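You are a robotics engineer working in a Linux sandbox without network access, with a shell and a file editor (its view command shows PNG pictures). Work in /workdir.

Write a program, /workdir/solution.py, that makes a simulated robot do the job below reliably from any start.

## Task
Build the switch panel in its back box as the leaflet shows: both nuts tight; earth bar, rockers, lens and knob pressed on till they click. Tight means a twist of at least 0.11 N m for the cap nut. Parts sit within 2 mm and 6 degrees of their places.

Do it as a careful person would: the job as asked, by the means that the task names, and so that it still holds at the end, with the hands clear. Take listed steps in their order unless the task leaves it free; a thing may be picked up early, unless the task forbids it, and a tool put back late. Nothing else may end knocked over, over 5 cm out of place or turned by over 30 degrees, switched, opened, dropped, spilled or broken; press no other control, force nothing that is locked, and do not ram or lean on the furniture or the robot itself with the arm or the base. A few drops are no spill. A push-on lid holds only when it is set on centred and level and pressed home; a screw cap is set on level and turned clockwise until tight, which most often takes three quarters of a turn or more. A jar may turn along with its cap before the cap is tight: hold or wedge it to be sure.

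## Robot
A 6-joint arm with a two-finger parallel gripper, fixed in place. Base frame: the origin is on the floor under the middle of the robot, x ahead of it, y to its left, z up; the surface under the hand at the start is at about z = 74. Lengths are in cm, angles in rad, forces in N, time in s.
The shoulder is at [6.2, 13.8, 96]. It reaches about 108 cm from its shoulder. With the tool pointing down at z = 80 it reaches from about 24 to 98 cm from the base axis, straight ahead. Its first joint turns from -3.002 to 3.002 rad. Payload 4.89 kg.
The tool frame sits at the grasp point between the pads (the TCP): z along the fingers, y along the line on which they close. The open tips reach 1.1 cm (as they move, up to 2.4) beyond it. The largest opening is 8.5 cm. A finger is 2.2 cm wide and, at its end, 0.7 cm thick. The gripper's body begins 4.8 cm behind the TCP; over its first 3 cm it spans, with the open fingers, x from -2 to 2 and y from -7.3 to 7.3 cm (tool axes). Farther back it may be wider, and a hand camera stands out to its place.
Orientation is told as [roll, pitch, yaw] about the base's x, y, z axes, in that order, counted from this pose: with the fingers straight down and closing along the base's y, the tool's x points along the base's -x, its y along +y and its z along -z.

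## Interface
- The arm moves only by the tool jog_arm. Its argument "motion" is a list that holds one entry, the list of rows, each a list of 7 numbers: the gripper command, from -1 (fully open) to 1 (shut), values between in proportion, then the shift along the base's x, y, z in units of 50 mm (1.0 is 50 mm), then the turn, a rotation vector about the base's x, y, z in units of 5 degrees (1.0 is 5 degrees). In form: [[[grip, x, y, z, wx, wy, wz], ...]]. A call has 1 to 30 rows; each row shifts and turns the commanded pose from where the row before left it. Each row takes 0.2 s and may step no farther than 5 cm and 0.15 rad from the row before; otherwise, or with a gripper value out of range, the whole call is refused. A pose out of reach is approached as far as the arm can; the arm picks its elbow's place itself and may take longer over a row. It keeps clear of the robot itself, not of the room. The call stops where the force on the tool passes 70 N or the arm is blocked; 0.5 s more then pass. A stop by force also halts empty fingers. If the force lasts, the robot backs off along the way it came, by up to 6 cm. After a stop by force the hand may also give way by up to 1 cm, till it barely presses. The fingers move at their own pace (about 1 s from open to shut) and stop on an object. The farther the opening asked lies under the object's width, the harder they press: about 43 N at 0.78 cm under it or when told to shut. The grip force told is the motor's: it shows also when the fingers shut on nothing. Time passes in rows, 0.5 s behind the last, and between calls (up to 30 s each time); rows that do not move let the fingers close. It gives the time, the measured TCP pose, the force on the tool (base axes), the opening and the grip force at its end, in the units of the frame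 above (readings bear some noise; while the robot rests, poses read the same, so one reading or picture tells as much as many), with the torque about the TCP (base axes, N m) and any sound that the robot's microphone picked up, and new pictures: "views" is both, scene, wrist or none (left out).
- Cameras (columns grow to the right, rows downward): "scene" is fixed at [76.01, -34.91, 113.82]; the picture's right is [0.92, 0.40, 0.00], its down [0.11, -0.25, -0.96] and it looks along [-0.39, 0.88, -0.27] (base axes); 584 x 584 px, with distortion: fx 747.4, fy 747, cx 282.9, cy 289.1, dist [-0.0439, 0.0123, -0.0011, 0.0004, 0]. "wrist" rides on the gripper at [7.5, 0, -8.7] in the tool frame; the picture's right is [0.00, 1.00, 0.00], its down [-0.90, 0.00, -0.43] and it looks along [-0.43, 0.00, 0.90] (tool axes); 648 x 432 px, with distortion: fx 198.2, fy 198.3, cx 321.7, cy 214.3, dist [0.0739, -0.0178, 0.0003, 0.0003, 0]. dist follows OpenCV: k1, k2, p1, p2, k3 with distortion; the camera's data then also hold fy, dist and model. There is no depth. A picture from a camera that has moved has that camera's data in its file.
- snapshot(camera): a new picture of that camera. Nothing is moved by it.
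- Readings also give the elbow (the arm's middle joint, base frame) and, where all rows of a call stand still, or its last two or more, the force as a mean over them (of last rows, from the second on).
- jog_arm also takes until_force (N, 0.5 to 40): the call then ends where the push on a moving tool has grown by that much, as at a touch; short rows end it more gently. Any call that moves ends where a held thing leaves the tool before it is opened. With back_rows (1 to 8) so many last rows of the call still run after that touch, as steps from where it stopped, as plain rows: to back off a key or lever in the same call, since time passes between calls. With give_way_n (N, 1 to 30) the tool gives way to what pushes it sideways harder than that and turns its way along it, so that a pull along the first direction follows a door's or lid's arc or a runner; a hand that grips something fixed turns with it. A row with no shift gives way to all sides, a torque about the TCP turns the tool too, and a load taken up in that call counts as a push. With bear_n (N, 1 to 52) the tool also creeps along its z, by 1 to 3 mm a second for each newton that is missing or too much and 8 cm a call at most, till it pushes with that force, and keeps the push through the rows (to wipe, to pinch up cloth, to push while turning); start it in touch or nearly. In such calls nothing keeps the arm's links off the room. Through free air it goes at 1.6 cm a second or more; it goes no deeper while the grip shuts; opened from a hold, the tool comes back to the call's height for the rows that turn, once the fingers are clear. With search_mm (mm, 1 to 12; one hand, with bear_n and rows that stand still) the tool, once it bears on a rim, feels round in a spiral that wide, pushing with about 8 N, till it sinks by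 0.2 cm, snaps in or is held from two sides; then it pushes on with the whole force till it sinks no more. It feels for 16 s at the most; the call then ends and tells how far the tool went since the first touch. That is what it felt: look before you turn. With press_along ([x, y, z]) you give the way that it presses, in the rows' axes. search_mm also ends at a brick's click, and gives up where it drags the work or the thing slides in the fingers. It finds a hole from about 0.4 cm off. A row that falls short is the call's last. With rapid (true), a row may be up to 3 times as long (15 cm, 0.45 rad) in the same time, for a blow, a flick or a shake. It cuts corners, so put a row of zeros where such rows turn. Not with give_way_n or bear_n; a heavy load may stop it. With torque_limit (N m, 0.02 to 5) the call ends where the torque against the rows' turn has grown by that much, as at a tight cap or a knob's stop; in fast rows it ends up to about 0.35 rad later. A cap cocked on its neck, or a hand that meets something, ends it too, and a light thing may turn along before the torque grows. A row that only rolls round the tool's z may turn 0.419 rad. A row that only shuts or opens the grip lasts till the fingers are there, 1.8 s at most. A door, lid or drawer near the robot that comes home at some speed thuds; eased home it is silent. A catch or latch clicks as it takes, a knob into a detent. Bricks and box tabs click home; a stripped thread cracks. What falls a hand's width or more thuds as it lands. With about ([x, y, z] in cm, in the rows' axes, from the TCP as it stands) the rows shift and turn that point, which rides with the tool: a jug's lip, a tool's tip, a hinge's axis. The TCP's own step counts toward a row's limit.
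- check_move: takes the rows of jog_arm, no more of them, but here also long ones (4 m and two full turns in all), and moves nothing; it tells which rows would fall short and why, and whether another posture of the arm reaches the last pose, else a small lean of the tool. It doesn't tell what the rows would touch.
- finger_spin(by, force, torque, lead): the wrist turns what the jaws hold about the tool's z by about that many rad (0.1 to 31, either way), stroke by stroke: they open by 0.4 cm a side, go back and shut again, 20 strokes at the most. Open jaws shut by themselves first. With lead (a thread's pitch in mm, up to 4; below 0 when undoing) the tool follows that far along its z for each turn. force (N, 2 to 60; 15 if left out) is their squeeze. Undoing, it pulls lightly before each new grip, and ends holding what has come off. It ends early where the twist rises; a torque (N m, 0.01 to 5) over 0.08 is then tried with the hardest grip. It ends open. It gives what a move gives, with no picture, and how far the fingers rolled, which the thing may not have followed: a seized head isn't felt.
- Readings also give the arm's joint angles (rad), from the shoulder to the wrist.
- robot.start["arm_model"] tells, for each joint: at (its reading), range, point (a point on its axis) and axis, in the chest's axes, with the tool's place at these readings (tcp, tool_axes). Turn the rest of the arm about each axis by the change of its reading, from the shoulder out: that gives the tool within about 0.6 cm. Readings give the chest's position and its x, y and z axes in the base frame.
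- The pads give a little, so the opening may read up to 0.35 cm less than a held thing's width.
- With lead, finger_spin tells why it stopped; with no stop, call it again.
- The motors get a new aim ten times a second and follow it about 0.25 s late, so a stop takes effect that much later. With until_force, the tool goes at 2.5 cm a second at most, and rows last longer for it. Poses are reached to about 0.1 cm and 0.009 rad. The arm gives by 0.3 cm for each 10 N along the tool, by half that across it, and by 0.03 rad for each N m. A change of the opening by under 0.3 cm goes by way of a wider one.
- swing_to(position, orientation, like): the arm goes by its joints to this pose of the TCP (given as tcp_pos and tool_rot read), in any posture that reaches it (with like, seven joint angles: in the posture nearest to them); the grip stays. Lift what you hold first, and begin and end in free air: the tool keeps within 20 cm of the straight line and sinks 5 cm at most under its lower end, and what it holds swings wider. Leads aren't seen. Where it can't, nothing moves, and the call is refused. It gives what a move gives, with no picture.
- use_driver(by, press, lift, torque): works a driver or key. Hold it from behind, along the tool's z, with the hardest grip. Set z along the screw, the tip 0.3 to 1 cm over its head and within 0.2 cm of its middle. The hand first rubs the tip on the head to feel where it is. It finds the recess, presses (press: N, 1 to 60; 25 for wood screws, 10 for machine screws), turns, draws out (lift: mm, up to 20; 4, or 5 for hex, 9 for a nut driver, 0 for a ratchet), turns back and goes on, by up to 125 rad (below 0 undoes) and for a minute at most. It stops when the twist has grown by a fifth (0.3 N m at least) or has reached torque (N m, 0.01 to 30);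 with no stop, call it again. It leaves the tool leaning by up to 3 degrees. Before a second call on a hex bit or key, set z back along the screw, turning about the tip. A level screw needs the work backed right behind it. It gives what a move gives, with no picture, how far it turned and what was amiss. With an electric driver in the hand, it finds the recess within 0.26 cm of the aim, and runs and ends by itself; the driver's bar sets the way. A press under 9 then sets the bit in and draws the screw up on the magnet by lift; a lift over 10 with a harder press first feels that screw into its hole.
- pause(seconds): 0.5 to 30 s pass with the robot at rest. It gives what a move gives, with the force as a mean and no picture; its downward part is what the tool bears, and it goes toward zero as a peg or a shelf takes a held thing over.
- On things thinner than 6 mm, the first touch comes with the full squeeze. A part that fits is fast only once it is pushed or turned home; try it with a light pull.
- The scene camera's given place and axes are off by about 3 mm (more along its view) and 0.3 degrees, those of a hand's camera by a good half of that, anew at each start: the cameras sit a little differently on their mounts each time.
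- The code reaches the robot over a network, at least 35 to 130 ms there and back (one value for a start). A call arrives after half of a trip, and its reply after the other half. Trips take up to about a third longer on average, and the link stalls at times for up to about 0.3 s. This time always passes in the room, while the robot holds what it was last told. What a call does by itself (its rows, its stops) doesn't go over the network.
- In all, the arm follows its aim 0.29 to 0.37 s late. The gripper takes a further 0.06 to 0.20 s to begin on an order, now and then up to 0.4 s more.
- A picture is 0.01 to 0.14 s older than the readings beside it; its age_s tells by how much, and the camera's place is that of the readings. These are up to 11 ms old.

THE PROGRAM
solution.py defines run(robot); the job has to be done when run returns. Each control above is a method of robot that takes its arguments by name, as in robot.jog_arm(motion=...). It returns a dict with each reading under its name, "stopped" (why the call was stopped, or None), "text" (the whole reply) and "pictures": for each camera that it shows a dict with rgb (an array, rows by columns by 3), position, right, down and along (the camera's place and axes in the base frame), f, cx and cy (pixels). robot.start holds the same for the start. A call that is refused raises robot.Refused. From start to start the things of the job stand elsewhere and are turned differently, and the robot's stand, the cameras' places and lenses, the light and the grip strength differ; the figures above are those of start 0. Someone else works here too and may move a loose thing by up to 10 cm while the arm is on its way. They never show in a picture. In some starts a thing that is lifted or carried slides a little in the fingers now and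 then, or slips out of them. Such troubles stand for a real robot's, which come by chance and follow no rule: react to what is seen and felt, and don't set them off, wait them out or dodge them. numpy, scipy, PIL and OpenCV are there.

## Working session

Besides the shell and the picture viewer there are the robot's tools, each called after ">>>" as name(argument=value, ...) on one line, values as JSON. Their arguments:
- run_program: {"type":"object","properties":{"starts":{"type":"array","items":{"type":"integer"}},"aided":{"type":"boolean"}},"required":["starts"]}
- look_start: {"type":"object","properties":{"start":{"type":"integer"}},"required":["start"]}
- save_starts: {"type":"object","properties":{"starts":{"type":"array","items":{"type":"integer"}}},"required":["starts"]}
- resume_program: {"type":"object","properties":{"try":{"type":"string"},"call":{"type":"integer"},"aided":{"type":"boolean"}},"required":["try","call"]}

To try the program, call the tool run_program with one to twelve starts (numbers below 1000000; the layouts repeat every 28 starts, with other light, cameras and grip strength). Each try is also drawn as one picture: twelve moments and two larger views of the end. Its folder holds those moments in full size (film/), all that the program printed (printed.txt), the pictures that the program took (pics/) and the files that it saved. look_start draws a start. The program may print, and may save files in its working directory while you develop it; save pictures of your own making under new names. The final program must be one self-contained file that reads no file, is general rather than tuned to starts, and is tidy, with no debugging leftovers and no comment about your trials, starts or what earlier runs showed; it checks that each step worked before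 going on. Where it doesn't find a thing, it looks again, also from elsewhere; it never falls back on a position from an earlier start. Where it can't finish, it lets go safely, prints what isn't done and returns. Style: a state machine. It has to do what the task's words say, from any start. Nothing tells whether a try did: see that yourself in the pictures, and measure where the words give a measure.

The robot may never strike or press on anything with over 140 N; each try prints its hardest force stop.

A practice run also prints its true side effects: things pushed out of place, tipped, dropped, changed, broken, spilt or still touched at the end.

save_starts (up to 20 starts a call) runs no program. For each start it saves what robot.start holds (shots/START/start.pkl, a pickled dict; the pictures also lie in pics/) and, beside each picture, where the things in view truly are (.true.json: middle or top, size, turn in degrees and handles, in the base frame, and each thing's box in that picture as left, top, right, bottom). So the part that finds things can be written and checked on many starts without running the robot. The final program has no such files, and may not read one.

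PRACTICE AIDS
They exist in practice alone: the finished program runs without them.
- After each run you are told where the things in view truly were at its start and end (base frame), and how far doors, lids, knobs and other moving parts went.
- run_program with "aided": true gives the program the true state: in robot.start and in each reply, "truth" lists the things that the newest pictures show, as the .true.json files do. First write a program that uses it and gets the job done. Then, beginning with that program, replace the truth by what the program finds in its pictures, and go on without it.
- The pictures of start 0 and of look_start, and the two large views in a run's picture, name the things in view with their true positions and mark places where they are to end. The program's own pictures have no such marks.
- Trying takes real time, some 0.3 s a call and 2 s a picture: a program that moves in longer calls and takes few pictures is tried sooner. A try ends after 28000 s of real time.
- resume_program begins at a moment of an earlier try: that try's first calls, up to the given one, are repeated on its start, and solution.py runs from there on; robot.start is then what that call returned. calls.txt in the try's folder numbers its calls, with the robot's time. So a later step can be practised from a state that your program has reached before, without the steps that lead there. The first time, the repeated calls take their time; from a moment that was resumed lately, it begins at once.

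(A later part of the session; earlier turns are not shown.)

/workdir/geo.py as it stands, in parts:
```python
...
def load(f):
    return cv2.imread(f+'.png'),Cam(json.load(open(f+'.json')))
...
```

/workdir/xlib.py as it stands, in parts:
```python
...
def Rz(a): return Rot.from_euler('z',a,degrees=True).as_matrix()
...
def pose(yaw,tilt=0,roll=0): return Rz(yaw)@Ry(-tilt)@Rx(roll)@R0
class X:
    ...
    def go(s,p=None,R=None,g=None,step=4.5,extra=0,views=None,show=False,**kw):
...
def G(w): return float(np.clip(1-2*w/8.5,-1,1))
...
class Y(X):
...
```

View /workdir/runs/007_start0/film.png

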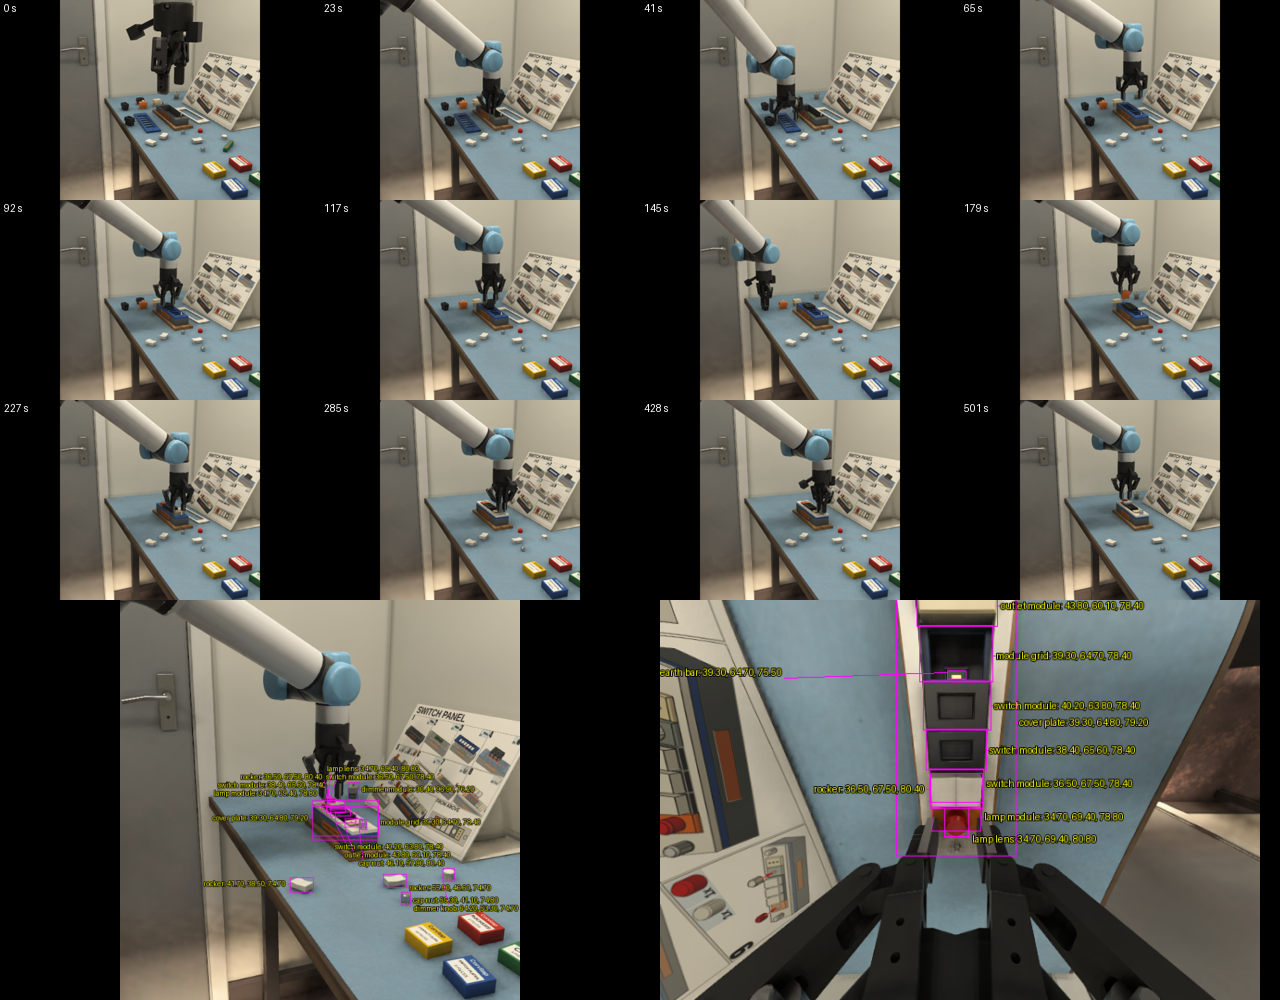

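```bash
cd /workdir; grep -E '^go|^raw' runs/007_start0/printed.txt | sed 's/  */ /g' | cut -c1-130 | sed -n 1,75p
```

```text
go [58.4 12.75 87. ] err [ 0.09 0.15 -0.04] [-0.002, 0.002, 0.0] F [-0.3, -0.4, -0.5] w 8.53 0.1 t 1.5
go [66.79 46.8 87. ] err [-0.15 0.03 0.01] [0.003, 0.002, 1.407] F [-0.8, 0.5, 0.6] w 2.97 0.1 t 4.4
go [66.79 46.8 78.31] err [-0.11 -0.09 -0.13] [0.003, 0.0, 1.405] F [0.1, 0.6, 0.6] w 2.97 0.0 t 5.4
go [66.9 46.9 76.94] err [-0.03 -0.1 -0.15] [0.003, 0.0, 1.414] F [0.2, -0.5, -0.7] w 2.97 0.1 t 6.3
go [66.81 46.9 76.96] err [-0.03 -0.05 -0.07] [-0.007, 0.002, 1.407] F [0.4, 0.5, 0.3] w 2.97 0.1 t 7.1
go [66.82 46.86 76.88] err [-0.04 -0.01 -0.01] [-0.002, -0.005, 1.407] F [-0.1, 0.6, 0.0] w 2.97 0.0 t 8.0
go [66.83 46.81 76.82] err [-0.02 0.04 -0.04] [0.005, -0.002, 1.407] F [0.4, 0.8, 0.6] w 2.97 0.1 t 8.8
go [66.81 46.76 76.84] err [-0.05 -0.05 -0.13] [0.0, 0.007, 1.415] F [0.3, -0.2, 0.2] w 2.97 0.1 t 9.7
go [66.84 46.86 76.94] err [-0.1 0. -0.04] [-0.003, -0.002, 1.407] F [-0.6, 0.8, -1.4] w 2.97 0.1 t 10.5
go [66.84 46.86 76.94] err [-0.08 -0.02 -0.04] [-0.002, -0.004, 1.407] F [-0.2, 0.6, 0.0] w 1.26 43.2 t 12.6
go [66.79 46.8 87. ] err [-0.2 -0.04 0.01] [-0.002, -0.004, 1.407] F [-0.7, 0.1, 0.0] w 1.26 42.4 t 13.8
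go [39.29 64.7 87. ] err [0.01 0.06 0.03] [0.004, 0.0, 2.356] F [0.0, 0.2, -0.5] w 1.26 42.6 t 16.1
go [39.29 64.7 79.8 ] err [ 0.08 -0.02 0.12] [0.002, 0.0, 2.354] F [-0.3, 0.3, -0.1] w 1.26 42.7 t 17.2
go [39.21 64.72 79.18] err [ 0.07 -0.05 0.07] [0.002, 0.0, 2.354] F [-0.4, 0.2, -1.3] w 1.26 42.8 t 18.0
go [39.21 64.76 79.23] err [0.05 0.03 0.04] [-0.005, 0.004, 2.363] F [0.0, 0.3, -0.1] w 1.26 43.0 t 18.9
go [39.24 64.68 79.26] err [0.08 0.02 0.01] [0.002, 0.0, 2.355] F [0.0, -0.8, 0.0] w 1.26 42.5 t 19.7
raw {'until_force': 4}
raw {'bear_n': 8}
raw {'bear_n': 15}
raw {'bear_n': 25}
go [39.18 64.75 77.71] err [ 0. -0.01 0.01] [0.0, -0.002, 2.355] F [0.7, 0.4, 0.2] w 1.88 0.0 t 32.5
go [39.18 64.75 85. ] err [ 0.02 -0.1 -1.18] [0.0, -0.002, 2.355] F [0.0, -0.5, -0.1] w 1.88 0.0 t 33.5
go [39.2 64.65 87. ] err [0.06 0.13 0.09] [0.0, -0.002, 2.355] F [0.3, 0.1, 0.1] w 1.88 0.2 t 34.4
go [31.22 56.41 87. ] err [-0.02 0.03 0.01] [-0.004, -0.002, 2.299] F [-0.5, 0.0, 0.7] w 7.37 0.1 t 35.7
go [31.22 56.41 77.6 ] err [ 0.08 -0.06 0.08] [0.003, 0.0, 2.299] F [0.0, -0.3, -0.4] w 7.37 0.0 t 36.9
go [31.14 56.48 76.03] err [ 0.09 -0.03 0.03] [0.002, 0.0, 2.3] F [-0.2, -0.4, -0.6] w 7.37 0.1 t 37.8
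go [31.13 56.44 76.07] err [-0. -0.05 -0.02] [-0.007, 0.002, 2.301] F [0.3, 0.0, 0.6] w 7.37 0.1 t 38.6
go [31.22 56.46 76.13] err [ 0.04 -0.02 -0.04] [0.002, 0.0, 2.299] F [0.2, 0.1, -0.3] w 7.37 0.1 t 39.5
go [31.18 56.43 76.14] err [ 0.08 0.01 -0.06] [0.002, 0.0, 2.3] F [-1.0, 0.0, 0.2] w 7.37 0.1 t 40.3
go [31.15 56.41 76.17] err [-0.04 0.07 0.01] [0.002, 0.0, 2.3] F [-0.1, -0.2, -1.1] w 7.37 0.0 t 41.2
go [31.26 56.34 76.09] err [ 0.02 0.02 -0. ] [0.002, 0.0, 2.299] F [0.1, -0.1, -0.5] w 7.37 0.0 t 42.0
go [31.26 56.34 76.09] err [ 0.02 0.01 -0. ] [-0.002, -0.002, 2.299] F [-0.7, 0.1, 0.5] w 5.77 41.9 t 44.1
go [31.22 56.41 87. ] err [-0.23 0.04 0. ] [-0.002, -0.002, 2.3] F [-0.2, 0.2, -1.1] w 5.77 42.0 t 45.4
go [39.29 64.7 87. ] err [-0.01 0. 0.06] [0.004, 0.0, 2.353] F [-0.1, -0.3, -0.6] w 5.77 41.8 t 46.6
go [39.29 64.7 83.49] err [ 0.01 -0. 0.03] [0.002, 0.0, 2.353] F [-0.1, 0.8, -1.1] w 5.77 41.8 t 47.5
go [39.28 64.71 82.96] err [-0.08 -0.06 0.07] [0.002, 0.0, 2.353] F [-0.8, 0.4, -2.1] w 5.77 42.0 t 48.3
go [39.36 64.76 82.92] err [-0.03 -0.08 -0.03] [-0.005, 0.003, 2.361] F [0.3, 0.2, 0.2] w 5.77 42.7 t 49.2
go [39.32 64.79 83.02] err [ 0.01 -0.06 -0.05] [0.002, 0.0, 2.353] F [-0.1, 0.2, -1.3] w 5.77 41.9 t 50.0
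go [39.28 64.76 83.04] err [-0.03 -0.12 -0.02] [0.0, -0.009, 2.361] F [0.2, -0.6, -1.1] w 5.77 42.0 t 50.9
go [39.32 64.83 83.01] err [-0.12 -0.05 0.01] [0.002, 0.0, 2.353] F [0.5, 0.5, -0.6] w 5.77 42.9 t 51.7
go [39.41 64.75 82.98] err [-0.09 -0.06 -0. ] [-0.005, 0.003, 2.353] F [0.3, 0.1, 0.0] w 5.77 42.1 t 52.6
raw {'until_force': 4}
raw {'bear_n': 8}
go [39.38 64.7 80.09] err [ 0. -0.01 0. ] [-0.002, 0.0, 2.354] F [-0.8, -0.7, -0.3] w 6.85 0.0 t 63.6
go [39.38 64.7 85. ] err [-0.03 -0.01 -0.26] [-0.004, 0.005, 2.355] F [-0.5, -0.3, 0.4] w 6.85 0.2 t 64.7
go [39.38 64.7 87. ] err [-0.03 -0.02 -0.41] [-0.004, 0.007, 2.355] F [0.3, -0.3, -0.3] w 6.85 0.0 t 65.6
go [26.06 51.29 87. ] err [ 0.02 -0.12 -0.42] [0.002, 0.002, 1.187] F [-0.2, -1.0, -0.4] w 5.42 0.1 t 68.0
go [26.06 51.29 80.1 ] err [ 0.09 -0.09 -0.53] [0.004, 0.007, 1.188] F [-0.5, 0.4, 0.2] w 5.42 0.1 t 69.1
go [25.97 51.38 79.13] err [ 0.01 -0.05 -0.49] [-0.003, 0.0, 1.188] F [-0.6, -0.1, 0.6] w 5.42 0.0 t 69.9
go [26.05 51.35 79.08] err [-0.07 -0.02 -0.43] [-0.003, -0.002, 1.188] F [0.2, -0.8, 0.2] w 5.42 0.0 t 70.8
go [26.13 51.31 79.03] err [-0.1 -0.04 -0.38] [-0.003, -0.002, 1.188] F [0.6, 0.6, 0.4] w 5.42 0.0 t 71.6
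go [26.16 51.33 78.98] err [-0.05 -0.03 -0.34] [0.004, 0.005, 1.189] F [-0.3, -0.1, 0.3] w 5.42 0.0 t 72.5
go [26.1 51.32 78.94] err [-0.01 0.06 -0.4 ] [-0.003, -0.002, 1.189] F [-0.1, 0.2, 0.5] w 5.42 0.0 t 73.3
go [26.07 51.23 79. ] err [-0.03 0.02 -0.44] [-0.003, -0.002, 1.189] F [0.0, 0.1, 0.5] w 5.42 0.0 t 74.2
go [26.07 51.23 79. ] err [-0. -0.06 -0.41] [-0.003, -0.002, 1.189] F [1.2, -0.8, 1.4] w 3.86 42.7 t 76.2
go [26.06 51.29 87. ] err [-0.09 -0.13 -0.33] [0.002, 0.002, 1.188] F [0.1, -1.0, 0.4] w 3.86 42.2 t 77.3
go [36.53 67.46 87. ] err [-0.11 -0.09 -0.25] [-0.003, 0.0, 2.361] F [0.1, 0.5, -0.9] w 3.86 42.9 t 79.9
go [36.53 67.46 84.29] err [-0.11 0.08 -0.08] [0.0, 0.003, 2.36] F [-0.3, 0.6, -1.1] w 3.86 42.5 t 80.7
go [36.64 67.39 83.87] err [-0.04 0.03 -0.11] [0.0, 0.003, 2.36] F [0.0, 0.0, -0.6] w 3.86 42.8 t 81.6
go [36.57 67.43 83.9 ] err [-0.02 0.07 -0.28] [-0.004, -0.005, 2.351] F [0.9, -0.7, 0.2] w 3.86 42.8 t 82.4
go [36.55 67.39 84.07] err [-0.07 0.05 -0.22] [0.0, 0.004, 2.36] F [0.5, -0.2, -0.2] w 3.86 42.6 t 83.3
go [36.6 67.41 84.01] err [-0.08 -0.04 -0.31] [0.009, 0.0, 2.351] F [0.6, -0.2, -0.6] w 3.86 42.8 t 84.3
go [36.61 67.51 84.1 ] err [-0.01 0. -0.28] [-0.005, -0.005, 2.361] F [0.2, 0.7, 0.1] w 3.86 42.6 t 85.2
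go [36.54 67.46 84.07] err [-0.06 0.01 -0.28] [-0.002, 0.004, 2.353] F [-0.4, -0.2, -0.4] w 3.86 42.6 t 86.0
raw {'until_force': 4}
raw {'bear_n': 8}
raw {'bear_n': 15}
go [36.52 67.51 81.29] err [ 0.01 -0.01 0.01] [0.0, -0.002, 2.354] F [0.1, 0.5, -0.4] w 4.84 0.0 t 98.9
go [36.52 67.51 85. ] err [-0.11 -0.07 -0.79] [0.002, 0.005, 2.354] F [0.2, 0.6, 0.4] w 4.81 0.0 t 99.8
go [36.41 67.44 87. ] err [ 0.01 0.22 -0.06] [0.002, 0.007, 2.354] F [0.3, 0.0, 0.9] w 4.85 0.1 t 100.6
go [16.56 79.16 87. ] err [ 0.09 -0.07 -0.09] [-0.003, 0.0, 2.306] F [0.7, 0.4, 0.5] w 5.43 0.0 t 102.6
go [16.56 79.16 80.1 ] err [ 0.07 -0.01 0.09] [-0.003, 0.0, 2.306] F [-0.2, 0.3, -0.1] w 5.43 0.0 t 103.7
go [16.49 79.18 78.51] err [-0.01 0.02 0.06] [-0.003, -0.002, 2.306] F [0.1, -0.4, 0.3] w 5.43 0.0 t 104.5
go [16.58 79.14 78.53] err [0.01 0.03 0.04] [0.004, -0.004, 2.306] F [0.7, -0.3, 0.0] w 5.43 0.0 t 105.4
go [16.55 79.14 78.56] err [ 0.05 0.02 -0. ] [-0.002, 0.007, 2.305] F [0.1, -0.2, -0.1] w 5.43 0.1 t 106.2
```

```bash
cd /workdir; python3 - <<'E'
import json,numpy as np
for s in range(28):
    T=json.load(open(f'/workdir/shots/{s}/pics/000_scene.true.json'))['things']
    c=[t for t in T if t['name']=='cover plate'][0]
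    a=np.radians(round(np.degrees(np.arctan2(c['centre'][1],c['centre'][0]))/45)*45); v=np.array([np.cos(a),np.sin(a)]); u=np.array([v[1],-v[0]])
    P=np.array([t['centre'][:2] for t in T]); o=np.array(c['centre'][:2])-10.5*v
    print(s,'box uv',np.round([o@u,o@v]),'u',np.round([((P-o)@u).min(),((P-o)@u).max()]),'v',np.round([((P-o)@v).min(),((P-o)@v).max()]),end=' ; ' if s%2==0 else '\n')
E
cat > x1.py <<'E'
def run(robot):
    x=Y(robot); T=robot.start['truth']
    c=[t for t in T if t['name']=='cover plate'][0]
    a=round(np.degrees(np.arctan2(c['centre'][1],c['centre'][0]))/45)*45
    v=Rz(a)@np.array([1.,0,0]); u=np.array([v[1],-v[0],0]); z=np.array([0,0,1.])
    o=np.array([*c['centre'][:2],74])-10.5*v
    def clamp(p,lim):
        d=p[:2]-[6,0]; n=np.linalg.norm(d)
        if n>lim: p=p.copy(); p[:2]=[6,0]+d*lim/n
        return p
    x.go([x.p[0],x.p[1],104])
    x.go(clamp(o+z*30-v*8,80),pose(a),views='wrist')
    for du,dv in ((-28,-3),(0,-3),(28,-3),(28,10),(0,10),(-28,10)):
        x.go(clamp(o+z*22+u*du+v*dv,86),pose(a),views='wrist')
    x.go(o+z*18)
    for dy,f in ((0,3),(90,3),(-90,3)):
        x.go(o+z*9.5+Rz(a+dy)@np.array([f,0,0]),pose(a+dy),views='wrist')
    x.go(o+z*9.5,pose(a,30),views='wrist')
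    x.go(o+z*14,pose(a))
    rng=np.random.default_rng(int(c['centre'][0]*10))
    for name in ('cap nut','dimmer module','rocker','dimmer knob','switch module'):
        t=[t for t in T if t['name']==name][0]; p=np.array([*t['centre'][:2],t['foot_top_z'][1]+5.5])
        x.go([x.p[0],x.p[1],88]); p=clamp(p,88); x.go([p[0],p[1],88],pose(a+rng.uniform(-70,70)),g=G(5.5)); x.go(p,views='wrist')
    x.go([x.p[0],x.p[1],95])
    json.dump(x.r['truth'],open('truth.json','w'))
E
cat xlib.py x1.py > solution.py
```

```text
0 box uv [-19.  73.] u [-28.  33.] v [-19.  17.] ; 1 box uv [-25.  67.] u [-24.  39.] v [-16.  13.]
2 box uv [-8. 74.] u [-28.  34.] v [-20.  13.] ; 3 box uv [-19.  68.] u [-38.  36.] v [-14.  11.]
4 box uv [-14.  68.] u [-35.  33.] v [-18.  22.] ; 5 box uv [-7. 78.] u [-32.  35.] v [-18.  18.]
6 box uv [-16.  83.] u [-30.  38.] v [-18.  14.] ; 7 box uv [-8. 83.] u [-28.  33.] v [-19.  11.]
8 box uv [-13.  73.] u [-32.  36.] v [-16.  17.] ; 9 box uv [-14.  79.] u [-30.  33.] v [-19.  14.]
10 box uv [-27.  69.] u [-33.  31.] v [-19.  12.] ; 11 box uv [-27.  72.] u [-29.  40.] v [-12.  14.]
12 box uv [-13.  73.] u [-35.  32.] v [-19.  11.] ; 13 box uv [-18.  74.] u [-31.  36.] v [-17.  21.]
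14 box uv [-14.  77.] u [-30.  33.] v [-18.  12.] ; 15 box uv [-15.  68.] u [-31.  36.] v [-16.  20.]
16 box uv [-21.  67.] u [-32.  31.] v [-18.  11.] ; 17 box uv [-23.  67.] u [-34.  34.] v [-19.  15.]
18 box uv [-27.  68.] u [-34.  38.] v [-17.  13.] ; 19 box uv [-13.  77.] u [-37.  31.] v [-18.  20.]
20 box uv [-22.  74.] u [-23.  42.] v [-18.  15.] ; 21 box uv [-14.  83.] u [-25.  31.] v [-17.  13.]
22 box uv [ 2. 72.] u [-24.  41.] v [-17.  17.] ; 23 box uv [-11.  84.] u [-33.  37.] v [-18.  11.]
24 box uv [-11.  73.] u [-34.  34.] v [-18.  21.] ; 25 box uv [-10.  78.] u [-31.  38.] v [-17.  13.]
26 box uv [ 7. 74.] u [-34.  36.] v [-14.  12.] ; 27 box uv [-10.  82.] u [-39.  31.] v [-16.  13.]
```

>>> run_program(starts=[2,3,5,8,14,15,19,20,22,23,25,26], aided=true)

```text
start 2: the program ran to its end; ended at 61 s after 30 calls; force stops 0; side effects: none; picture: runs/008_start2/film.png
truly, at the start (base frame, cm): module grid middle [39.5, 47.2, 74.4], turned 143.0 degrees; lamp module middle [23.2, 64.9, 76.1], turned 121.0 degrees; switch module middle [24.2, 57.2, 75.7], turned 2.0 degrees; switch module middle [26.1, 49.9, 75.7], turned 51.0 degrees; switch module middle [37.2, 71.9, 75.7], turned 84.0 degrees; dimmer module middle [31.3, 60.2, 76.2], turned -40.0 degrees; outlet module middle [25.5, 75.7, 75.7], turned -71.0 degrees; cover plate middle [53.9, 65.2, 74.4], turned -46.0 degrees; earth bar middle [68.0, 35.6, 74.7], turned 20.0 degrees; cap nut middle [58.7, 40.7, 74.8], turned 121.0 degrees; cap nut middle [62.6, 45.3, 74.8], turned 26.0 degrees; rocker middle [69.8, 44.2, 74.7], turned -46.0 degrees; rocker middle [52.4, 39.0, 74.7], turned -147.0 degrees; rocker middle [52.1, 31.8, 74.7], turned -168.0 degrees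; lamp lens middle [77.2, 40.5, 74.6], turned -49.0 degrees; dimmer knob middle [76.6, 46.1, 74.7], turned -84.0 degrees
truly, at the end (base frame, cm): module grid middle [39.5, 47.2, 74.4], turned 143.0 degrees; lamp module middle [23.2, 64.9, 76.1], turned 121.0 degrees; switch module middle [24.2, 57.2, 75.7], turned 2.0 degrees; switch module middle [26.1, 49.9, 75.7], turned 51.0 degrees; switch module middle [37.2, 71.9, 75.7], turned 84.0 degrees; dimmer module middle [31.3, 60.2, 76.2], turned -40.0 degrees; outlet module middle [25.5, 75.7, 75.7], turned -71.0 degrees; cover plate middle [53.9, 65.2, 74.4], turned -46.0 degrees; earth bar middle [68.0, 35.6, 74.7], turned 20.0 degrees; cap nut middle [58.7, 40.7, 74.8], turned 121.0 degrees; cap nut middle [62.6, 45.3, 74.8], turned 26.0 degrees; rocker middle [69.8, 44.2, 74.7], turned -46.0 degrees; rocker middle [52.4, 39.0, 74.7], turned -147.0 degrees; rocker middle [52.1, 31.8, 74.7], turned -168.0 degrees; lamp lens middle [77.2, 40.5, 74.6], turned -49.0 degrees; dimmer knob middle [76.6, 46.1, 74.7], turned -84.0 degrees
.0
go [53.55 64.85 96.  ] err [0.03 0.05 0.07] [0.0, -0.004, 0.782] F [-0.2, 0.3, 0.6] w 8.53 0.1 t 13.2
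go [32.79 81.72 96.  ] err [ 0.3  -0.11  0.03] [0.003, -0.004, 0.782] F [0.1, 0.1, 0.4] w 8.53 0.0 t 16.2
go [46.48 57.78 92.  ] err [ 0.07 -0.07 -0.03] [0.001, 0.002, 0.784] F [0.0, -0.8, 0.6] w 8.53 0.0 t 19.3
go [48.6 59.9 83.5] err [-0.05 -0.07 -0.02] [0.001, 0.003, 0.784] F [-0.4, 0.4, -0.5] w 8.53 0.1 t 20.6
go [44.35 59.9  83.5 ] err [ 0.13 -0.03  0.04] [0.002, 0.0, 2.356] F [0.4, -0.8, 0.6] w 8.53 0.1 t 23.8
go [48.6  55.65 83.5 ] err [-0.03  0.1   0.  ] [0.0, -0.002, -0.785] F [0.0, 0.3, 0.2] w 8.53 0.0 t 29.1
go [46.48 57.78 83.5 ] err [-0.07  0.12  0.01] [0.0, -0.524, 0.784] F [0.9, -0.4, -0.4] w 8.53 0.0 t 32.3
go [46.48 57.78 88.  ] err [-0.08  0.06 -0.03] [0.002, 0.0, 0.786] F [0.0, 0.6, -0.7] w 8.53 0.1 t 33.8
go [46.48 57.78 88.  ] err [-0.07  0.06 -0.04] [0.002, 0.002, 0.786] F [0.2, 0.3, -0.1] w 8.53 0.1 t 34.7
go [58.7 40.7 88. ] err [ 0.01  0.05 -0.05] [-0.002, -0.004, -0.393] F [0.4, 0.1, -0.5] w 5.52 0.0 t 37.3
go [58.7 40.7 81.1] err [-0.05  0.06  0.1 ] [-0.002, -0.002, -0.393] F [0.3, -0.4, 0.0] w 5.52 0.1 t 38.4
go [58.7 40.7 88. ] err [-0.01  0.15  0.06] [0.0, -0.004, -0.393] F [0.1, -0.2, 0.5] w 5.52 0.0 t 39.5
go [31.3 60.2 88. ] err [-0.03  0.01 -0.03] [-0.003, 0.0, 0.628] F [0.1, 0.6, -0.1] w 5.52 0.1 t 41.9
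go [31.3 60.2 83.9] err [ 0.01  0.05 -0.01] [0.0, -0.002, 0.628] F [-0.3, 0.5, 0.1] w 5.52 0.1 t 42.8
go [31.3 60.2 88. ] err [-0.11  0.05 -0.03] [0.0, -0.003, 0.628] F [0.0, -1.3, 0.4] w 5.52 0.0 t 43.8
go [69.8 44.2 88. ] err [ 0.08  0.07 -0.01] [0.002, -0.002, 1.281] F [0.2, 0.0, 0.0] w 5.52 0.0 t 46.5
go [69.8 44.2 80.9] err [-0.06 -0.02  0.05] [-0.002, 0.0, 1.281] F [-0.2, 0.8, 0.8] w 5.52 0.0 t 47.7
go [69.8 44.2 88. ] err [-0.06 -0.02  0.05] [-0.003, -0.002, 1.281] F [0.7, 0.1, 0.1] w 5.52 0.1 t 48.8
go [76.6 46.1 88. ] err [ 0.05  0.09 -0.06] [-0.004, 0.003, 0.243] F [1.0, -1.1, 0.2] w 5.52 0.0 t 51.2
go [76.6 46.1 81. ] err [0.07 0.19 0.05] [-0.004, 0.003, 0.243] F [-0.4, -0.8, -0.6] w 5.52 0.1 t 52.3
go [76.6 46.1 88. ] err [ 0.06  0.18 -0.02] [-0.004, 0.002, 0.243] F [-0.3, -0.2, 0.0] w 5.52 0.1 t 53.4
go [24.2 57.2 88. ] err [ 0.11  0.17 -0.11] [-0.004, 0.002, 1.979] F [-0.5, -0.2, 0.5] w 5.52 0.1 t 57.7
go [24.2 57.2 82.9] err [ 0.13  0.07 -0.02] [-0.004, 0.002, 1.979] F [-0.6, 0.7, 1.2] w 5.52 0.1 t 59.7
go [24.2 57.2 95. ] err [ 0.03  0.09 -0.02] [-0.005, 0.002, 1.979] F [0.1, 0.2, 0.3] w 5.52 0.0 t 61.0

start 3: the program ran to its end; ended at 60 s after 30 calls; force stops 0; side effects: none; picture: runs/008_start3/film.png
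truly, at the start (base frame, cm): module grid middle [14.4, 62.0, 74.4], turned -57.0 degrees; lamp module middle [29.6, 81.7, 76.1], turned -27.0 degrees; switch module middle [20.1, 73.1, 75.7], turned 147.0 degrees; switch module middle [11.7, 91.5, 75.7], turned -125.0 degrees; switch module middle [20.2, 81.8, 75.7], turned 107.0 degrees; dimmer module middle [6.0, 78.1, 76.2], turned -20.0 degrees; outlet module middle [10.7, 82.9, 75.7], turned -165.0 degrees; cover plate middle [42.5, 68.7, 74.4], turned -41.0 degrees; earth bar middle [52.4, 53.5, 74.7], turned 17.0 degrees; cap nut middle [28.3, 61.2, 74.8], turned 32.0 degrees; cap nut middle [61.9, 43.7, 74.8], turned 6.0 degrees; rocker middle [45.7, 32.3, 74.7], turned 24.0 degrees; rocker middle [53.9, 45.5, 74.7], turned -147.0 degrees; rocker middle [33.1, 51.2, 74.7], turned 161.0 degrees; lamp lens middle [49.1, 40.7, 74.6], turned -165.0 degrees; dimmer knob middle [55.9, 31.4, 74.7], turned 174.0 degrees
truly, at the end (base frame, cm): module grid middle [14.4, 62.0, 74.4], turned -57.0 degrees; lamp module middle [29.6, 81.7, 76.1], turned -27.0 degrees; switch module middle [20.1, 73.1, 75.7], turned 147.0 degrees; switch module middle [11.7, 91.5, 75.7], turned -125.0 degrees; switch module middle [20.2, 81.8, 75.7], turned 107.0 degrees; dimmer module middle [6.0, 78.1, 76.2], turned -20.0 degrees; outlet module middle [10.7, 82.9, 75.7], turned -165.0 degrees; cover plate middle [42.5, 68.7, 74.4], turned -41.0 degrees; earth bar middle [52.4, 53.5, 74.7], turned 17.0 degrees; cap nut middle [28.3, 61.2, 74.8], turned 32.0 degrees; cap nut middle [61.9, 43.7, 74.8], turned 6.0 degrees; rocker middle [45.7, 32.3, 74.7], turned 24.0 degrees; rocker middle [53.9, 45.5, 74.7], turned -147.0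 degrees; rocker middle [33.1, 51.2, 74.7], turned 161.0 degrees; lamp lens middle [49.1, 40.7, 74.6], turned -165.0 degrees; dimmer knob middle [55.9, 31.4, 74.7], turned 174.0 degrees
5 0.1 t 11.9
go [42.15 68.35 96.  ] err [-0.03 -0.13  0.16] [-0.004, 0.0, 0.785] F [-0.4, 0.1, -0.4] w 8.5 0.1 t 14.1
go [21.68 84.56 96.  ] err [ 0.1  -0.13  0.15] [-0.004, 0.0, 0.785] F [0.8, 0.3, 0.4] w 8.5 0.0 t 16.0
go [35.08 61.28 92.  ] err [-0.05 -0.16  0.15] [0.002, 0.0, 0.786] F [-0.4, 0.2, -0.3] w 8.5 0.0 t 18.2
go [37.2 63.4 83.5] err [-0.04 -0.2   0.1 ] [0.0, 0.002, 0.786] F [0.7, -0.3, -0.9] w 8.5 0.1 t 19.6
go [32.95 63.4  83.5 ] err [ 0.05 -0.12  0.08] [-0.002, 0.002, 2.356] F [-0.3, 0.0, 0.1] w 8.5 0.2 t 22.7
go [37.2  59.15 83.5 ] err [ 0.   -0.02  0.07] [0.0, 0.0, -0.787] F [0.9, -1.3, 0.6] w 8.5 0.0 t 28.1
go [35.08 61.28 83.5 ] err [-0.02  0.02  0.08] [0.0, -0.522, 0.782] F [-0.6, 0.9, -0.3] w 8.5 0.1 t 31.3
go [35.08 61.28 88.  ] err [-0.03  0.01 -0.02] [-0.003, -0.001, 0.785] F [0.9, 1.0, 0.1] w 8.5 0.0 t 32.9
go [35.08 61.28 88.  ] err [-0.01  0.03 -0.02] [-0.001, 0.0, 0.785] F [-0.8, 0.1, 0.3] w 8.5 0.2 t 33.8
go [28.3 61.2 88. ] err [-0.12  0.05  0.  ] [0.001, -0.004, -0.222] F [0.1, 0.0, 0.2] w 5.54 0.1 t 36.2
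go [28.3 61.2 81.1] err [-0.15 -0.06  0.06] [0.0, -0.002, -0.222] F [1.0, 0.0, 0.8] w 5.54 0.1 t 37.4
go [28.3 61.2 88. ] err [-0.05 -0.03  0.03] [0.001, -0.002, -0.222] F [-0.1, 0.0, 0.7] w 5.54 0.0 t 38.5
go [ 6.  78.1 88. ] err [-0.16 -0.03  0.02] [-0.005, -0.004, -0.009] F [-0.1, -0.1, 0.3] w 5.54 0.0 t 40.7
go [ 6.  78.1 83.9] err [-0.09  0.    0.02] [-0.004, -0.002, -0.009] F [-1.5, -0.5, 0.0] w 5.54 0.0 t 41.6
go [ 6.  78.1 88. ] err [-0.19 -0.03 -0.08] [-0.002, -0.002, -0.009] F [0.7, 0.0, 1.0] w 5.54 0.0 t 42.6
go [45.7 32.3 88. ] err [-0.1   0.05  0.06] [0.002, 0.004, -0.197] F [0.1, -0.7, 1.5] w 5.54 0.0 t 46.2
go [45.7 32.3 80.9] err [-0.04  0.1   0.15] [-0.002, 0.0, -0.199] F [0.9, -0.4, -0.9] w 5.54 0.1 t 47.3
go [45.7 32.3 88. ] err [-0.1   0.17  0.03] [0.0, 0.0, -0.199] F [-0.5, -0.2, 0.5] w 5.54 0.1 t 48.5
go [55.9 31.4 88. ] err [-0.01  0.03  0.  ] [0.002, 0.0, 1.342] F [-0.5, 0.6, -0.2] w 5.54 0.0 t 51.5
go [55.9 31.4 81. ] err [0.04 0.04 0.02] [0.002, 0.0, 1.341] F [0.4, -0.3, -1.4] w 5.54 0.1 t 52.6
go [55.9 31.4 88. ] err [0.03 0.01 0.01] [0.0, -0.002, 1.341] F [-0.3, -0.5, -0.4] w 5.54 0.2 t 53.8
go [20.1 73.1 88. ] err [ 0.06 -0.01  0.01] [-0.005, 0.002, 1.649] F [-0.4, 1.2, 0.2] w 5.54 0.1 t 57.1
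go [20.1 73.1 82.9] err [0.08 0.07 0.06] [-0.003, 0.0, 1.649] F [0.6, -0.4, -0.2] w 5.54 0.0 t 58.3
go [20.1 73.1 95. ] err [-0.02 -0.01 -0.02] [-0.003, -0.002, 1.649] F [0.4, -0.8, -0.8] w 5.54 0.0 t 59.7

start 5: the program ran to its end; ended at 65 s after 30 calls; force stops 0; side effects: none; picture: runs/008_start5/film.png
truly, at the start (base frame, cm): module grid middle [42.6, 54.4, 74.4], turned -45.0 degrees; lamp module middle [23.2, 78.7, 76.1], turned 178.0 degrees; switch module middle [27.6, 72.5, 75.7], turned 37.0 degrees; switch module middle [39.8, 95.7, 75.7], turned -30.0 degrees; switch module middle [45.1, 77.9, 75.7], turned 74.0 degrees; dimmer module middle [41.3, 86.1, 76.2], turned -21.0 degrees; outlet module middle [30.7, 64.9, 75.7], turned 140.0 degrees; cover plate middle [57.7, 67.9, 74.4], turned -40.0 degrees; earth bar middle [67.8, 46.3, 74.7], turned 158.0 degrees; cap nut middle [40.8, 44.5, 74.8], turned 14.0 degrees; cap nut middle [59.8, 41.2, 74.8], turned 66.0 degrees; rocker middle [69.7, 30.6, 74.7], turned -19.0 degrees; rocker middle [66.4, 37.8, 74.7], turned 137.0 degrees; rocker middle [83.4, 47.3, 74.7], turned -142.0 degrees; lamp lens middle [62.9, 52.0, 74.6], turned -141.0 degrees; dimmer knob middle [50.4, 35.5, 74.7], turned 38.0 degrees
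truly, at the end (base frame, cm): module grid middle [42.6, 54.4, 74.4], turned -45.0 degrees; lamp module middle [23.2, 78.7, 76.1], turned 178.0 degrees; switch module middle [27.6, 72.5, 75.7], turned 37.0 degrees; switch module middle [39.8, 95.7, 75.7], turned -30.0 degrees; switch module middle [45.1, 77.9, 75.7], turned 74.0 degrees; dimmer module middle [41.3, 86.1, 76.2], turned -21.0 degrees; outlet module middle [30.7, 64.9, 75.7], turned 140.0 degrees; cover plate middle [57.7, 67.9, 74.4], turned -40.0 degrees; earth bar middle [67.8, 46.3, 74.7], turned 158.0 degrees; cap nut middle [40.8, 44.5, 74.8], turned 14.0 degrees; cap nut middle [59.8, 41.2, 74.8], turned 66.0 degrees; rocker middle [69.7, 30.6, 74.7], turned -19.0 degrees; rocker middle [66.4, 37.8, 74.7], turned 137.0 degrees; rocker middle [83.4, 47.3, 74.7], turned -142.0 degrees; lamp lens middle [62.9, 52.0, 74.6], turned -141.0 degrees; dimmer knob middle [50.4, 35.5, 74.7], turned 38.0 degrees
que: [0.01, 0.02, -0.01]
width: 8.53
grasp_force: 0.1
joint angles: [0.764, 0.853, 0.0, 1.157, 2.007, 1.571, -0.024]
elbow: [28.89, 22.57, 124.0]
joints allow a turn about the tool's z of: [2.967, -2.967]
chest position: [-0.02, -0.0, 95.97]
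chest axes: [[1.0, 0.0, 0.0], [0.0, 1.0, 0.0], [0.0, 0.0, 1.0]]
go [52.4 62.6 83.5] err [ 0.27  0.62 -0.44] [0.0, 0.002, 0.787] F [-0.2, 0.2, -0.1] w 8.53 0.1 t 23.1
go [48.15 62.6  83.5 ] err [-0.06  0.01 -0.05] [-0.002, -0.002, 2.351] F [-0.7, -0.4, -0.9] w 8.53 0.0 t 26.2
go [52.4  58.35 83.5 ] err [-0.17  0.07 -0.04] [-0.002, -0.004, -0.789] F [-0.9, 1.5, 0.5] w 8.53 0.0 t 31.6
go [50.28 60.48 83.5 ] err [-0.22  0.02 -0.02] [0.004, -0.525, 0.778] F [0.3, -0.2, 0.0] w 8.53 0.0 t 34.8
go [50.28 60.48 88.  ] err [-0.19  0.08 -0.16] [-0.002, -0.005, 0.778] F [0.1, 0.9, -1.1] w 8.53 0.1 t 36.4
go [50.28 60.48 88.  ] err [-0.17  0.09 -0.14] [0.0, -0.005, 0.778] F [0.3, -0.1, 0.0] w 8.53 0.0 t 37.3
go [40.8 44.5 88. ] err [-0.47  0.01 -0.33] [-0.004, -0.003, 1.154] F [-0.1, 0.6, -0.1] w 5.5 0.1 t 39.1
go [40.8 44.5 81.1] err [-0.21  0.06 -0.17] [-0.004, 0.0, 1.154] F [-0.4, 1.4, -0.2] w 5.5 0.1 t 40.3
go [40.8 44.5 88. ] err [-0.31  0.03 -0.09] [-0.004, -0.002, 1.152] F [0.2, -0.3, 0.3] w 5.5 0.0 t 41.5
go [39.38 81.42 88.  ] err [-0.11  0.46 -0.22] [-0.004, 0.0, -0.368] F [0.3, -0.5, 0.1] w 5.5 0.1 t 44.6
go [39.38 81.42 83.9 ] err [-0.07  0.52 -0.07] [-0.004, 0.0, -0.368] F [-0.4, 0.2, 0.2] w 5.5 0.1 t 45.5
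go [39.38 81.42 88.  ] err [-0.09  0.59 -0.06] [-0.002, 0.0, -0.368] F [-0.6, -0.5, 0.5] w 5.5 0.0 t 46.6
go [69.7 30.6 88. ] err [-0.12  0.27  0.17] [0.002, 0.0, 1.105] F [-0.5, -0.2, -0.1] w 5.5 0.1 t 50.1
go [69.7 30.6 80.9] err [ 0.05  0.26 -0.05] [0.0, 0.002, 1.105] F [-0.2, -1.2, 1.4] w 5.5 0.0 t 51.3
go [69.7 30.6 88. ] err [-0.18  0.24  0.06] [-0.002, 0.0, 1.105] F [-0.2, 0.2, -0.7] w 5.5 0.0 t 52.5
go [50.4 35.5 88. ] err [-0.09  0.13 -0.08] [0.004, -0.004, -0.407] F [-0.8, -0.4, 0.1] w 5.5 0.0 t 55.5
go [50.4 35.5 81. ] err [-0.01 -0.06  0.02] [0.004, -0.002, -0.407] F [0.4, 0.3, -0.9] w 5.5 0.1 t 56.6
go [50.4 35.5 88. ] err [-0.04  0.12 -0.23] [0.005, -0.004, -0.407] F [-0.9, -0.9, 0.4] w 5.5 0.0 t 57.8
go [27.6 72.5 88. ] err [-0.16 -0.11  0.36] [0.004, -0.002, 0.82] F [-0.6, 0.3, 0.3] w 5.5 0.0 t 61.5
go [27.6 72.5 82.9] err [-0.32  0.04  0.29] [0.002, -0.002, 0.82] F [-0.2, 0.4, 0.3] w 5.5 0.0 t 63.6
go [27.6 72.5 95. ] err [-0.08  0.39  0.  ] [0.004, -0.002, 0.82] F [0.0, -0.3, -0.5] w 5.5 0.0 t 64.9

start 8: the program ran to its end; ended at 63 s after 30 calls; force stops 0; side effects: none; picture: runs/008_start8/film.png
truly, at the start (base frame, cm): module grid middle [42.0, 47.1, 74.4], turned -58.0 degrees; lamp module middle [16.6, 65.9, 76.1], turned -49.0 degrees; switch module middle [31.7, 95.8, 75.7], turned -79.0 degrees; switch module middle [24.7, 73.4, 75.7], turned -33.0 degrees; switch module middle [29.9, 59.1, 75.7], turned 52.0 degrees; dimmer module middle [36.6, 80.8, 76.2], turned -169.0 degrees; outlet module middle [32.0, 87.6, 75.7], turned -127.0 degrees; cover plate middle [49.8, 68.0, 74.4], turned -50.0 degrees; earth bar middle [62.2, 50.3, 74.7], turned 101.0 degrees; cap nut middle [62.0, 60.1, 74.8], turned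 -175.0 degrees; cap nut middle [67.8, 35.8, 74.8], turned 138.0 degrees; rocker middle [75.8, 42.8, 74.7], turned 139.0 degrees; rocker middle [48.9, 31.4, 74.7], turned 40.0 degrees; rocker middle [63.8, 42.2, 74.7], turned 85.0 degrees; lamp lens middle [54.2, 37.3, 74.6], turned -109.0 degrees; dimmer knob middle [62.2, 31.9, 74.7], turned -122.0 degrees
truly, at the end (base frame, cm): module grid middle [42.0, 47.1, 74.4], turned -58.0 degrees; lamp module middle [16.6, 65.9, 76.1], turned -49.0 degrees; switch module middle [31.7, 95.8, 75.7], turned -79.0 degrees; switch module middle [24.7, 73.4, 75.7], turned -33.0 degrees; switch module middle [29.9, 59.1, 75.7], turned 52.0 degrees; dimmer module middle [36.6, 80.8, 76.2], turned -169.0 degrees; outlet module middle [32.0, 87.6, 75.7], turned -127.0 degrees; cover plate middle [49.8, 68.0, 74.4], turned -50.0 degrees; earth bar middle [62.2, 50.3, 74.7], turned 101.0 degrees; cap nut middle [62.0, 60.1, 74.8], turned -175.0 degrees; cap nut middle [67.8, 35.8, 74.8], turned 138.0 degrees; rocker middle [75.8, 42.8, 74.7], turned 139.0 degrees; rocker middle [48.9, 31.4, 74.7], turned 40.0 degrees; rocker middle [63.8, 42.2, 74.7], turned 85.0 degrees; lamp lens middle [54.2, 37.3, 74.6], turned -109.0 degrees; dimmer knob middle [62.2, 31.9, 74.7], turned -122.0 degrees
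5 0.1 t 13.5
go [49.45 67.65 96.  ] err [0.06 0.07 0.06] [-0.002, 0.002, 0.784] F [0.1, 0.2, 0.5] w 8.5 0.1 t 15.7
go [28.45 83.02 96.  ] err [0.05 0.01 0.05] [-0.002, 0.0, 0.784] F [-0.2, -0.1, -0.5] w 8.5 0.1 t 17.8
go [42.38 60.58 92.  ] err [ 0.11 -0.07  0.  ] [0.003, 0.0, 0.784] F [-0.4, -0.6, 0.2] w 8.5 0.0 t 19.8
go [44.5 62.7 83.5] err [0.09 0.   0.03] [0.0, 0.002, 0.784] F [0.3, 1.3, -0.4] w 8.5 0.0 t 21.1
go [40.25 62.7  83.5 ] err [ 0.07  0.03 -0.03] [0.0, 0.0, 2.358] F [-0.4, 0.5, 0.6] w 8.5 0.1 t 24.4
go [44.5  58.45 83.5 ] err [ 0.    0.12 -0.01] [0.0, -0.002, -0.787] F [-0.3, 0.1, -0.8] w 8.5 0.0 t 29.8
go [42.38 60.58 83.5 ] err [-0.06  0.14  0.04] [0.002, -0.525, 0.787] F [0.3, -0.2, 0.3] w 8.5 0.1 t 33.0
go [42.38 60.58 88.  ] err [-0.05  0.1   0.02] [0.002, 0.0, 0.787] F [-0.5, 0.6, 0.1] w 8.5 0.0 t 34.6
go [42.38 60.58 88.  ] err [-0.04  0.11  0.02] [0.003, 0.002, 0.787] F [-0.2, -0.3, 0.6] w 8.5 0.0 t 35.6
go [62.  60.1 88. ] err [-0.01  0.13  0.  ] [0.002, -0.002, 1.461] F [0.0, 0.4, -0.2] w 5.53 0.0 t 37.4
go [62.  60.1 81.1] err [0.01 0.12 0.03] [0.0, -0.002, 1.461] F [0.2, -0.8, 1.2] w 5.53 0.0 t 38.7
go [62.  60.1 88. ] err [-0.12  0.08  0.08] [0.0, -0.004, 1.461] F [0.3, 0.6, -0.6] w 5.53 0.0 t 39.9
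go [36.6 80.8 88. ] err [-0.13  0.08  0.  ] [-0.004, 0.002, 1.815] F [0.0, 0.2, 0.1] w 5.53 0.0 t 42.2
go [36.6 80.8 83.9] err [-0.11  0.1   0.11] [-0.002, 0.0, 1.815] F [-0.3, 1.2, -0.2] w 5.53 0.0 t 43.2
go [36.6 80.8 88. ] err [-0.11  0.1  -0.02] [-0.003, -0.002, 1.815] F [-0.4, 0.9, 0.9] w 5.53 0.0 t 44.3
go [75.8 42.8 88. ] err [0.06 0.15 0.02] [0.004, 0.003, -0.44] F [0.0, 0.1, -0.3] w 5.53 0.1 t 48.5
go [75.8 42.8 80.9] err [-0.01  0.02 -0.04] [0.002, 0.003, -0.438] F [-0.3, -0.4, 0.1] w 5.53 0.0 t 49.7
go [75.8 42.8 88. ] err [-0.11 -0.02 -0.02] [0.004, 0.002, -0.438] F [0.2, -0.4, 0.1] w 5.53 0.0 t 50.9
go [62.2 31.9 88. ] err [-0.09  0.    0.  ] [-0.003, -0.004, 0.969] F [-0.1, -1.3, 0.4] w 5.53 0.1 t 53.9
go [62.2 31.9 81. ] err [-0.11  0.13  0.04] [-0.003, -0.002, 0.969] F [0.8, -0.4, -0.3] w 5.53 0.1 t 55.1
go [62.2 31.9 88. ] err [-0.07  0.02 -0.04] [-0.003, -0.004, 0.969] F [0.5, 0.3, 0.6] w 5.53 0.0 t 56.3
go [28.8  84.99 88.  ] err [-0.29 -0.04  0.07] [-0.007, 0.0, -0.169] F [-0.1, -0.9, 0.1] w 5.53 0.1 t 59.9
go [28.8  84.99 82.9 ] err [-0.17 -0.01 -0.06] [-0.005, 0.002, -0.169] F [0.1, -0.6, -0.2] w 5.53 0.0 t 61.0
go [28.8  84.99 95.  ] err [-0.29 -0.01  0.01] [0.0, 0.0, -0.169] F [0.9, 0.5, 1.2] w 5.53 0.1 t 62.5

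start 14: the program ran to its end; ended at 60 s after 30 calls; force stops 0; side effects: none; picture: runs/008_start14/film.png
truly, at the start (base frame, cm): module grid middle [42.6, 51.6, 74.4], turned -41.0 degrees; lamp module middle [34.4, 48.5, 76.1], turned -128.0 degrees; switch module middle [27.7, 70.0, 75.7], turned 64.0 degrees; switch module middle [25.5, 88.1, 75.7], turned 37.0 degrees; switch module middle [21.4, 75.3, 75.7], turned -32.0 degrees; dimmer module middle [38.4, 84.2, 76.2], turned 137.0 degrees; outlet module middle [23.8, 81.9, 75.7], turned -172.0 degrees; cover plate middle [51.5, 71.7, 74.4], turned 141.0 degrees; earth bar middle [66.6, 56.3, 74.7], turned 2.0 degrees; cap nut middle [27.0, 61.3, 74.8], turned 1.0 degrees; cap nut middle [67.1, 40.2, 74.8], turned 79.0 degrees; rocker middle [61.8, 50.7, 74.7], turned -80.0 degrees; rocker middle [73.3, 51.8, 74.7], turned -55.0 degrees; rocker middle [43.4, 40.2, 74.7], turned -179.0 degrees; lamp lens middle [51.3, 36.5, 74.6], turned -4.0 degrees; dimmer knob middle [61.2, 38.1, 74.7], turned -76.0 degrees
truly, at the end (base frame, cm): module grid middle [42.6, 51.6, 74.4], turned -41.0 degrees; lamp module middle [34.4, 48.5, 76.1], turned -128.0 degrees; switch module middle [27.7, 70.0, 75.7], turned 64.0 degrees; switch module middle [25.5, 88.1, 75.7], turned 37.0 degrees; switch module middle [21.4, 75.3, 75.7], turned -32.0 degrees; dimmer module middle [38.4, 84.2, 76.2], turned 137.0 degrees; outlet module middle [23.8, 81.9, 75.7], turned -172.0 degrees; cover plate middle [51.5, 71.7, 74.4], turned 141.0 degrees; earth bar middle [66.6, 56.3, 74.7], turned 2.0 degrees; cap nut middle [27.0, 61.3, 74.8], turned 1.0 degrees; cap nut middle [67.1, 40.2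, 74.8], turned 79.0 degrees; rocker middle [61.8, 50.7, 74.7], turned -80.0 degrees; rocker middle [73.3, 51.8, 74.7], turned -55.0 degrees; rocker middle [43.4, 40.2, 74.7], turned -179.0 degrees; lamp lens middle [51.3, 36.5, 74.6], turned -4.0 degrees; dimmer knob middle [63.5, 45.8, 74.7], turned -73.0 degrees
15 71.35 96.  ] err [ 0.02 -0.12 -0.02] [-0.002, 0.002, 0.784] F [0.6, -0.4, 0.0] w 8.51 0.1 t 13.4
go [29.04 82.86 96.  ] err [-0.   -0.22 -0.24] [-0.002, 0.002, 0.784] F [-0.8, 1.3, -0.7] w 8.51 0.1 t 15.4
go [44.08 64.28 92.  ] err [-0.11 -0.26 -0.14] [0.004, 0.001, 0.786] F [0.6, -0.5, 0.3] w 8.51 0.0 t 17.5
go [46.2 66.4 83.5] err [ 0.14 -0.15 -0.04] [0.0, 0.002, 0.784] F [-0.4, -0.3, 0.0] w 8.51 0.1 t 18.9
go [41.95 66.4  83.5 ] err [ 0.17  0.02 -0.03] [0.0, 0.002, 2.358] F [0.3, 0.1, -0.7] w 8.51 0.1 t 22.1
go [46.2  62.15 83.5 ] err [-0.08  0.11  0.05] [0.0, 0.0, -0.791] F [0.2, 0.4, -0.4] w 8.51 0.1 t 27.5
go [44.08 64.28 83.5 ] err [-0.03  0.09  0.11] [0.0, -0.527, 0.782] F [1.0, 0.1, 0.6] w 8.51 0.0 t 30.8
go [44.08 64.28 88.  ] err [-0.04  0.22 -0.05] [0.002, -0.002, 0.782] F [0.3, 0.2, 0.7] w 8.51 0.1 t 32.4
go [44.08 64.28 88.  ] err [-0.02  0.22 -0.04] [0.002, -0.002, 0.782] F [0.8, 0.9, -0.6] w 8.51 0.1 t 33.4
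go [27.  61.3 88. ] err [ 0.06  0.17 -0.07] [0.002, -0.002, 1.173] F [0.2, -0.3, -0.8] w 5.53 0.1 t 35.0
go [27.  61.3 81.1] err [ 0.06  0.07 -0.04] [0.004, 0.002, 1.171] F [-0.3, -0.4, -0.9] w 5.53 0.1 t 36.2
go [27.  61.3 88. ] err [-0.12  0.1  -0.07] [0.004, 0.0, 1.171] F [-0.3, -0.5, 0.2] w 5.53 0.1 t 37.4
go [37.6  82.13 88.  ] err [0.09 0.04 0.02] [-0.005, 0.0, -0.206] F [0.0, -0.1, 0.6] w 5.53 0.1 t 40.2
go [37.6  82.13 83.9 ] err [ 0.06 -0.07 -0.04] [-0.004, 0.0, -0.206] F [0.5, 0.3, -0.8] w 5.53 0.1 t 41.2
go [37.6  82.13 88.  ] err [-0.07  0.01 -0.03] [-0.002, 0.0, -0.206] F [0.8, 0.0, -0.5] w 5.53 0.0 t 42.2
go [61.8 50.7 88. ] err [ 0.01 -0.05 -0.11] [0.003, -0.004, 1.89] F [0.1, 0.2, -0.8] w 5.53 0.0 t 46.2
go [61.8 50.7 80.9] err [ 0.02 -0.06  0.07] [0.003, -0.002, 1.89] F [-0.7, 0.5, -0.5] w 5.53 0.1 t 47.4
go [61.8 50.7 88. ] err [-0.05  0.05 -0.02] [0.003, -0.004, 1.89] F [-0.1, 0.9, -0.1] w 5.53 0.0 t 48.6
go [61.2 38.1 88. ] err [-0.02 -0.34  0.12] [-0.002, 0.002, 1.862] F [0.2, -0.8, 0.8] w 5.53 0.0 t 50.0
go [61.2 38.1 81. ] err [-0.11 -0.13  0.08] [0.002, 0.003, 1.863] F [-1.0, -0.3, 0.0] w 5.53 0.1 t 51.2
go [61.2 38.1 88. ] err [-0.12 -0.03  0.14] [0.0, 0.003, 1.863] F [0.6, 0.3, 0.0] w 5.53 0.0 t 52.4
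go [27.7 70.  88. ] err [-0.15  0.09 -0.06] [0.0, -0.002, 1.335] F [-0.4, 0.4, -0.5] w 5.53 0.1 t 56.4
go [27.7 70.  82.9] err [-0.22  0.18 -0.09] [-0.002, -0.002, 1.335] F [0.4, -0.8, 0.3] w 5.53 0.1 t 58.5
go [27.7 70.  95. ] err [-0.21 -0.11  0.15] [-0.002, -0.004, 1.335] F [0.2, -1.1, -0.6] w 5.53 0.0 t 60.0

start 15: the program ran to its end; ended at 57 s after 30 calls; force stops 0; side effects: none; picture: runs/008_start15/film.png
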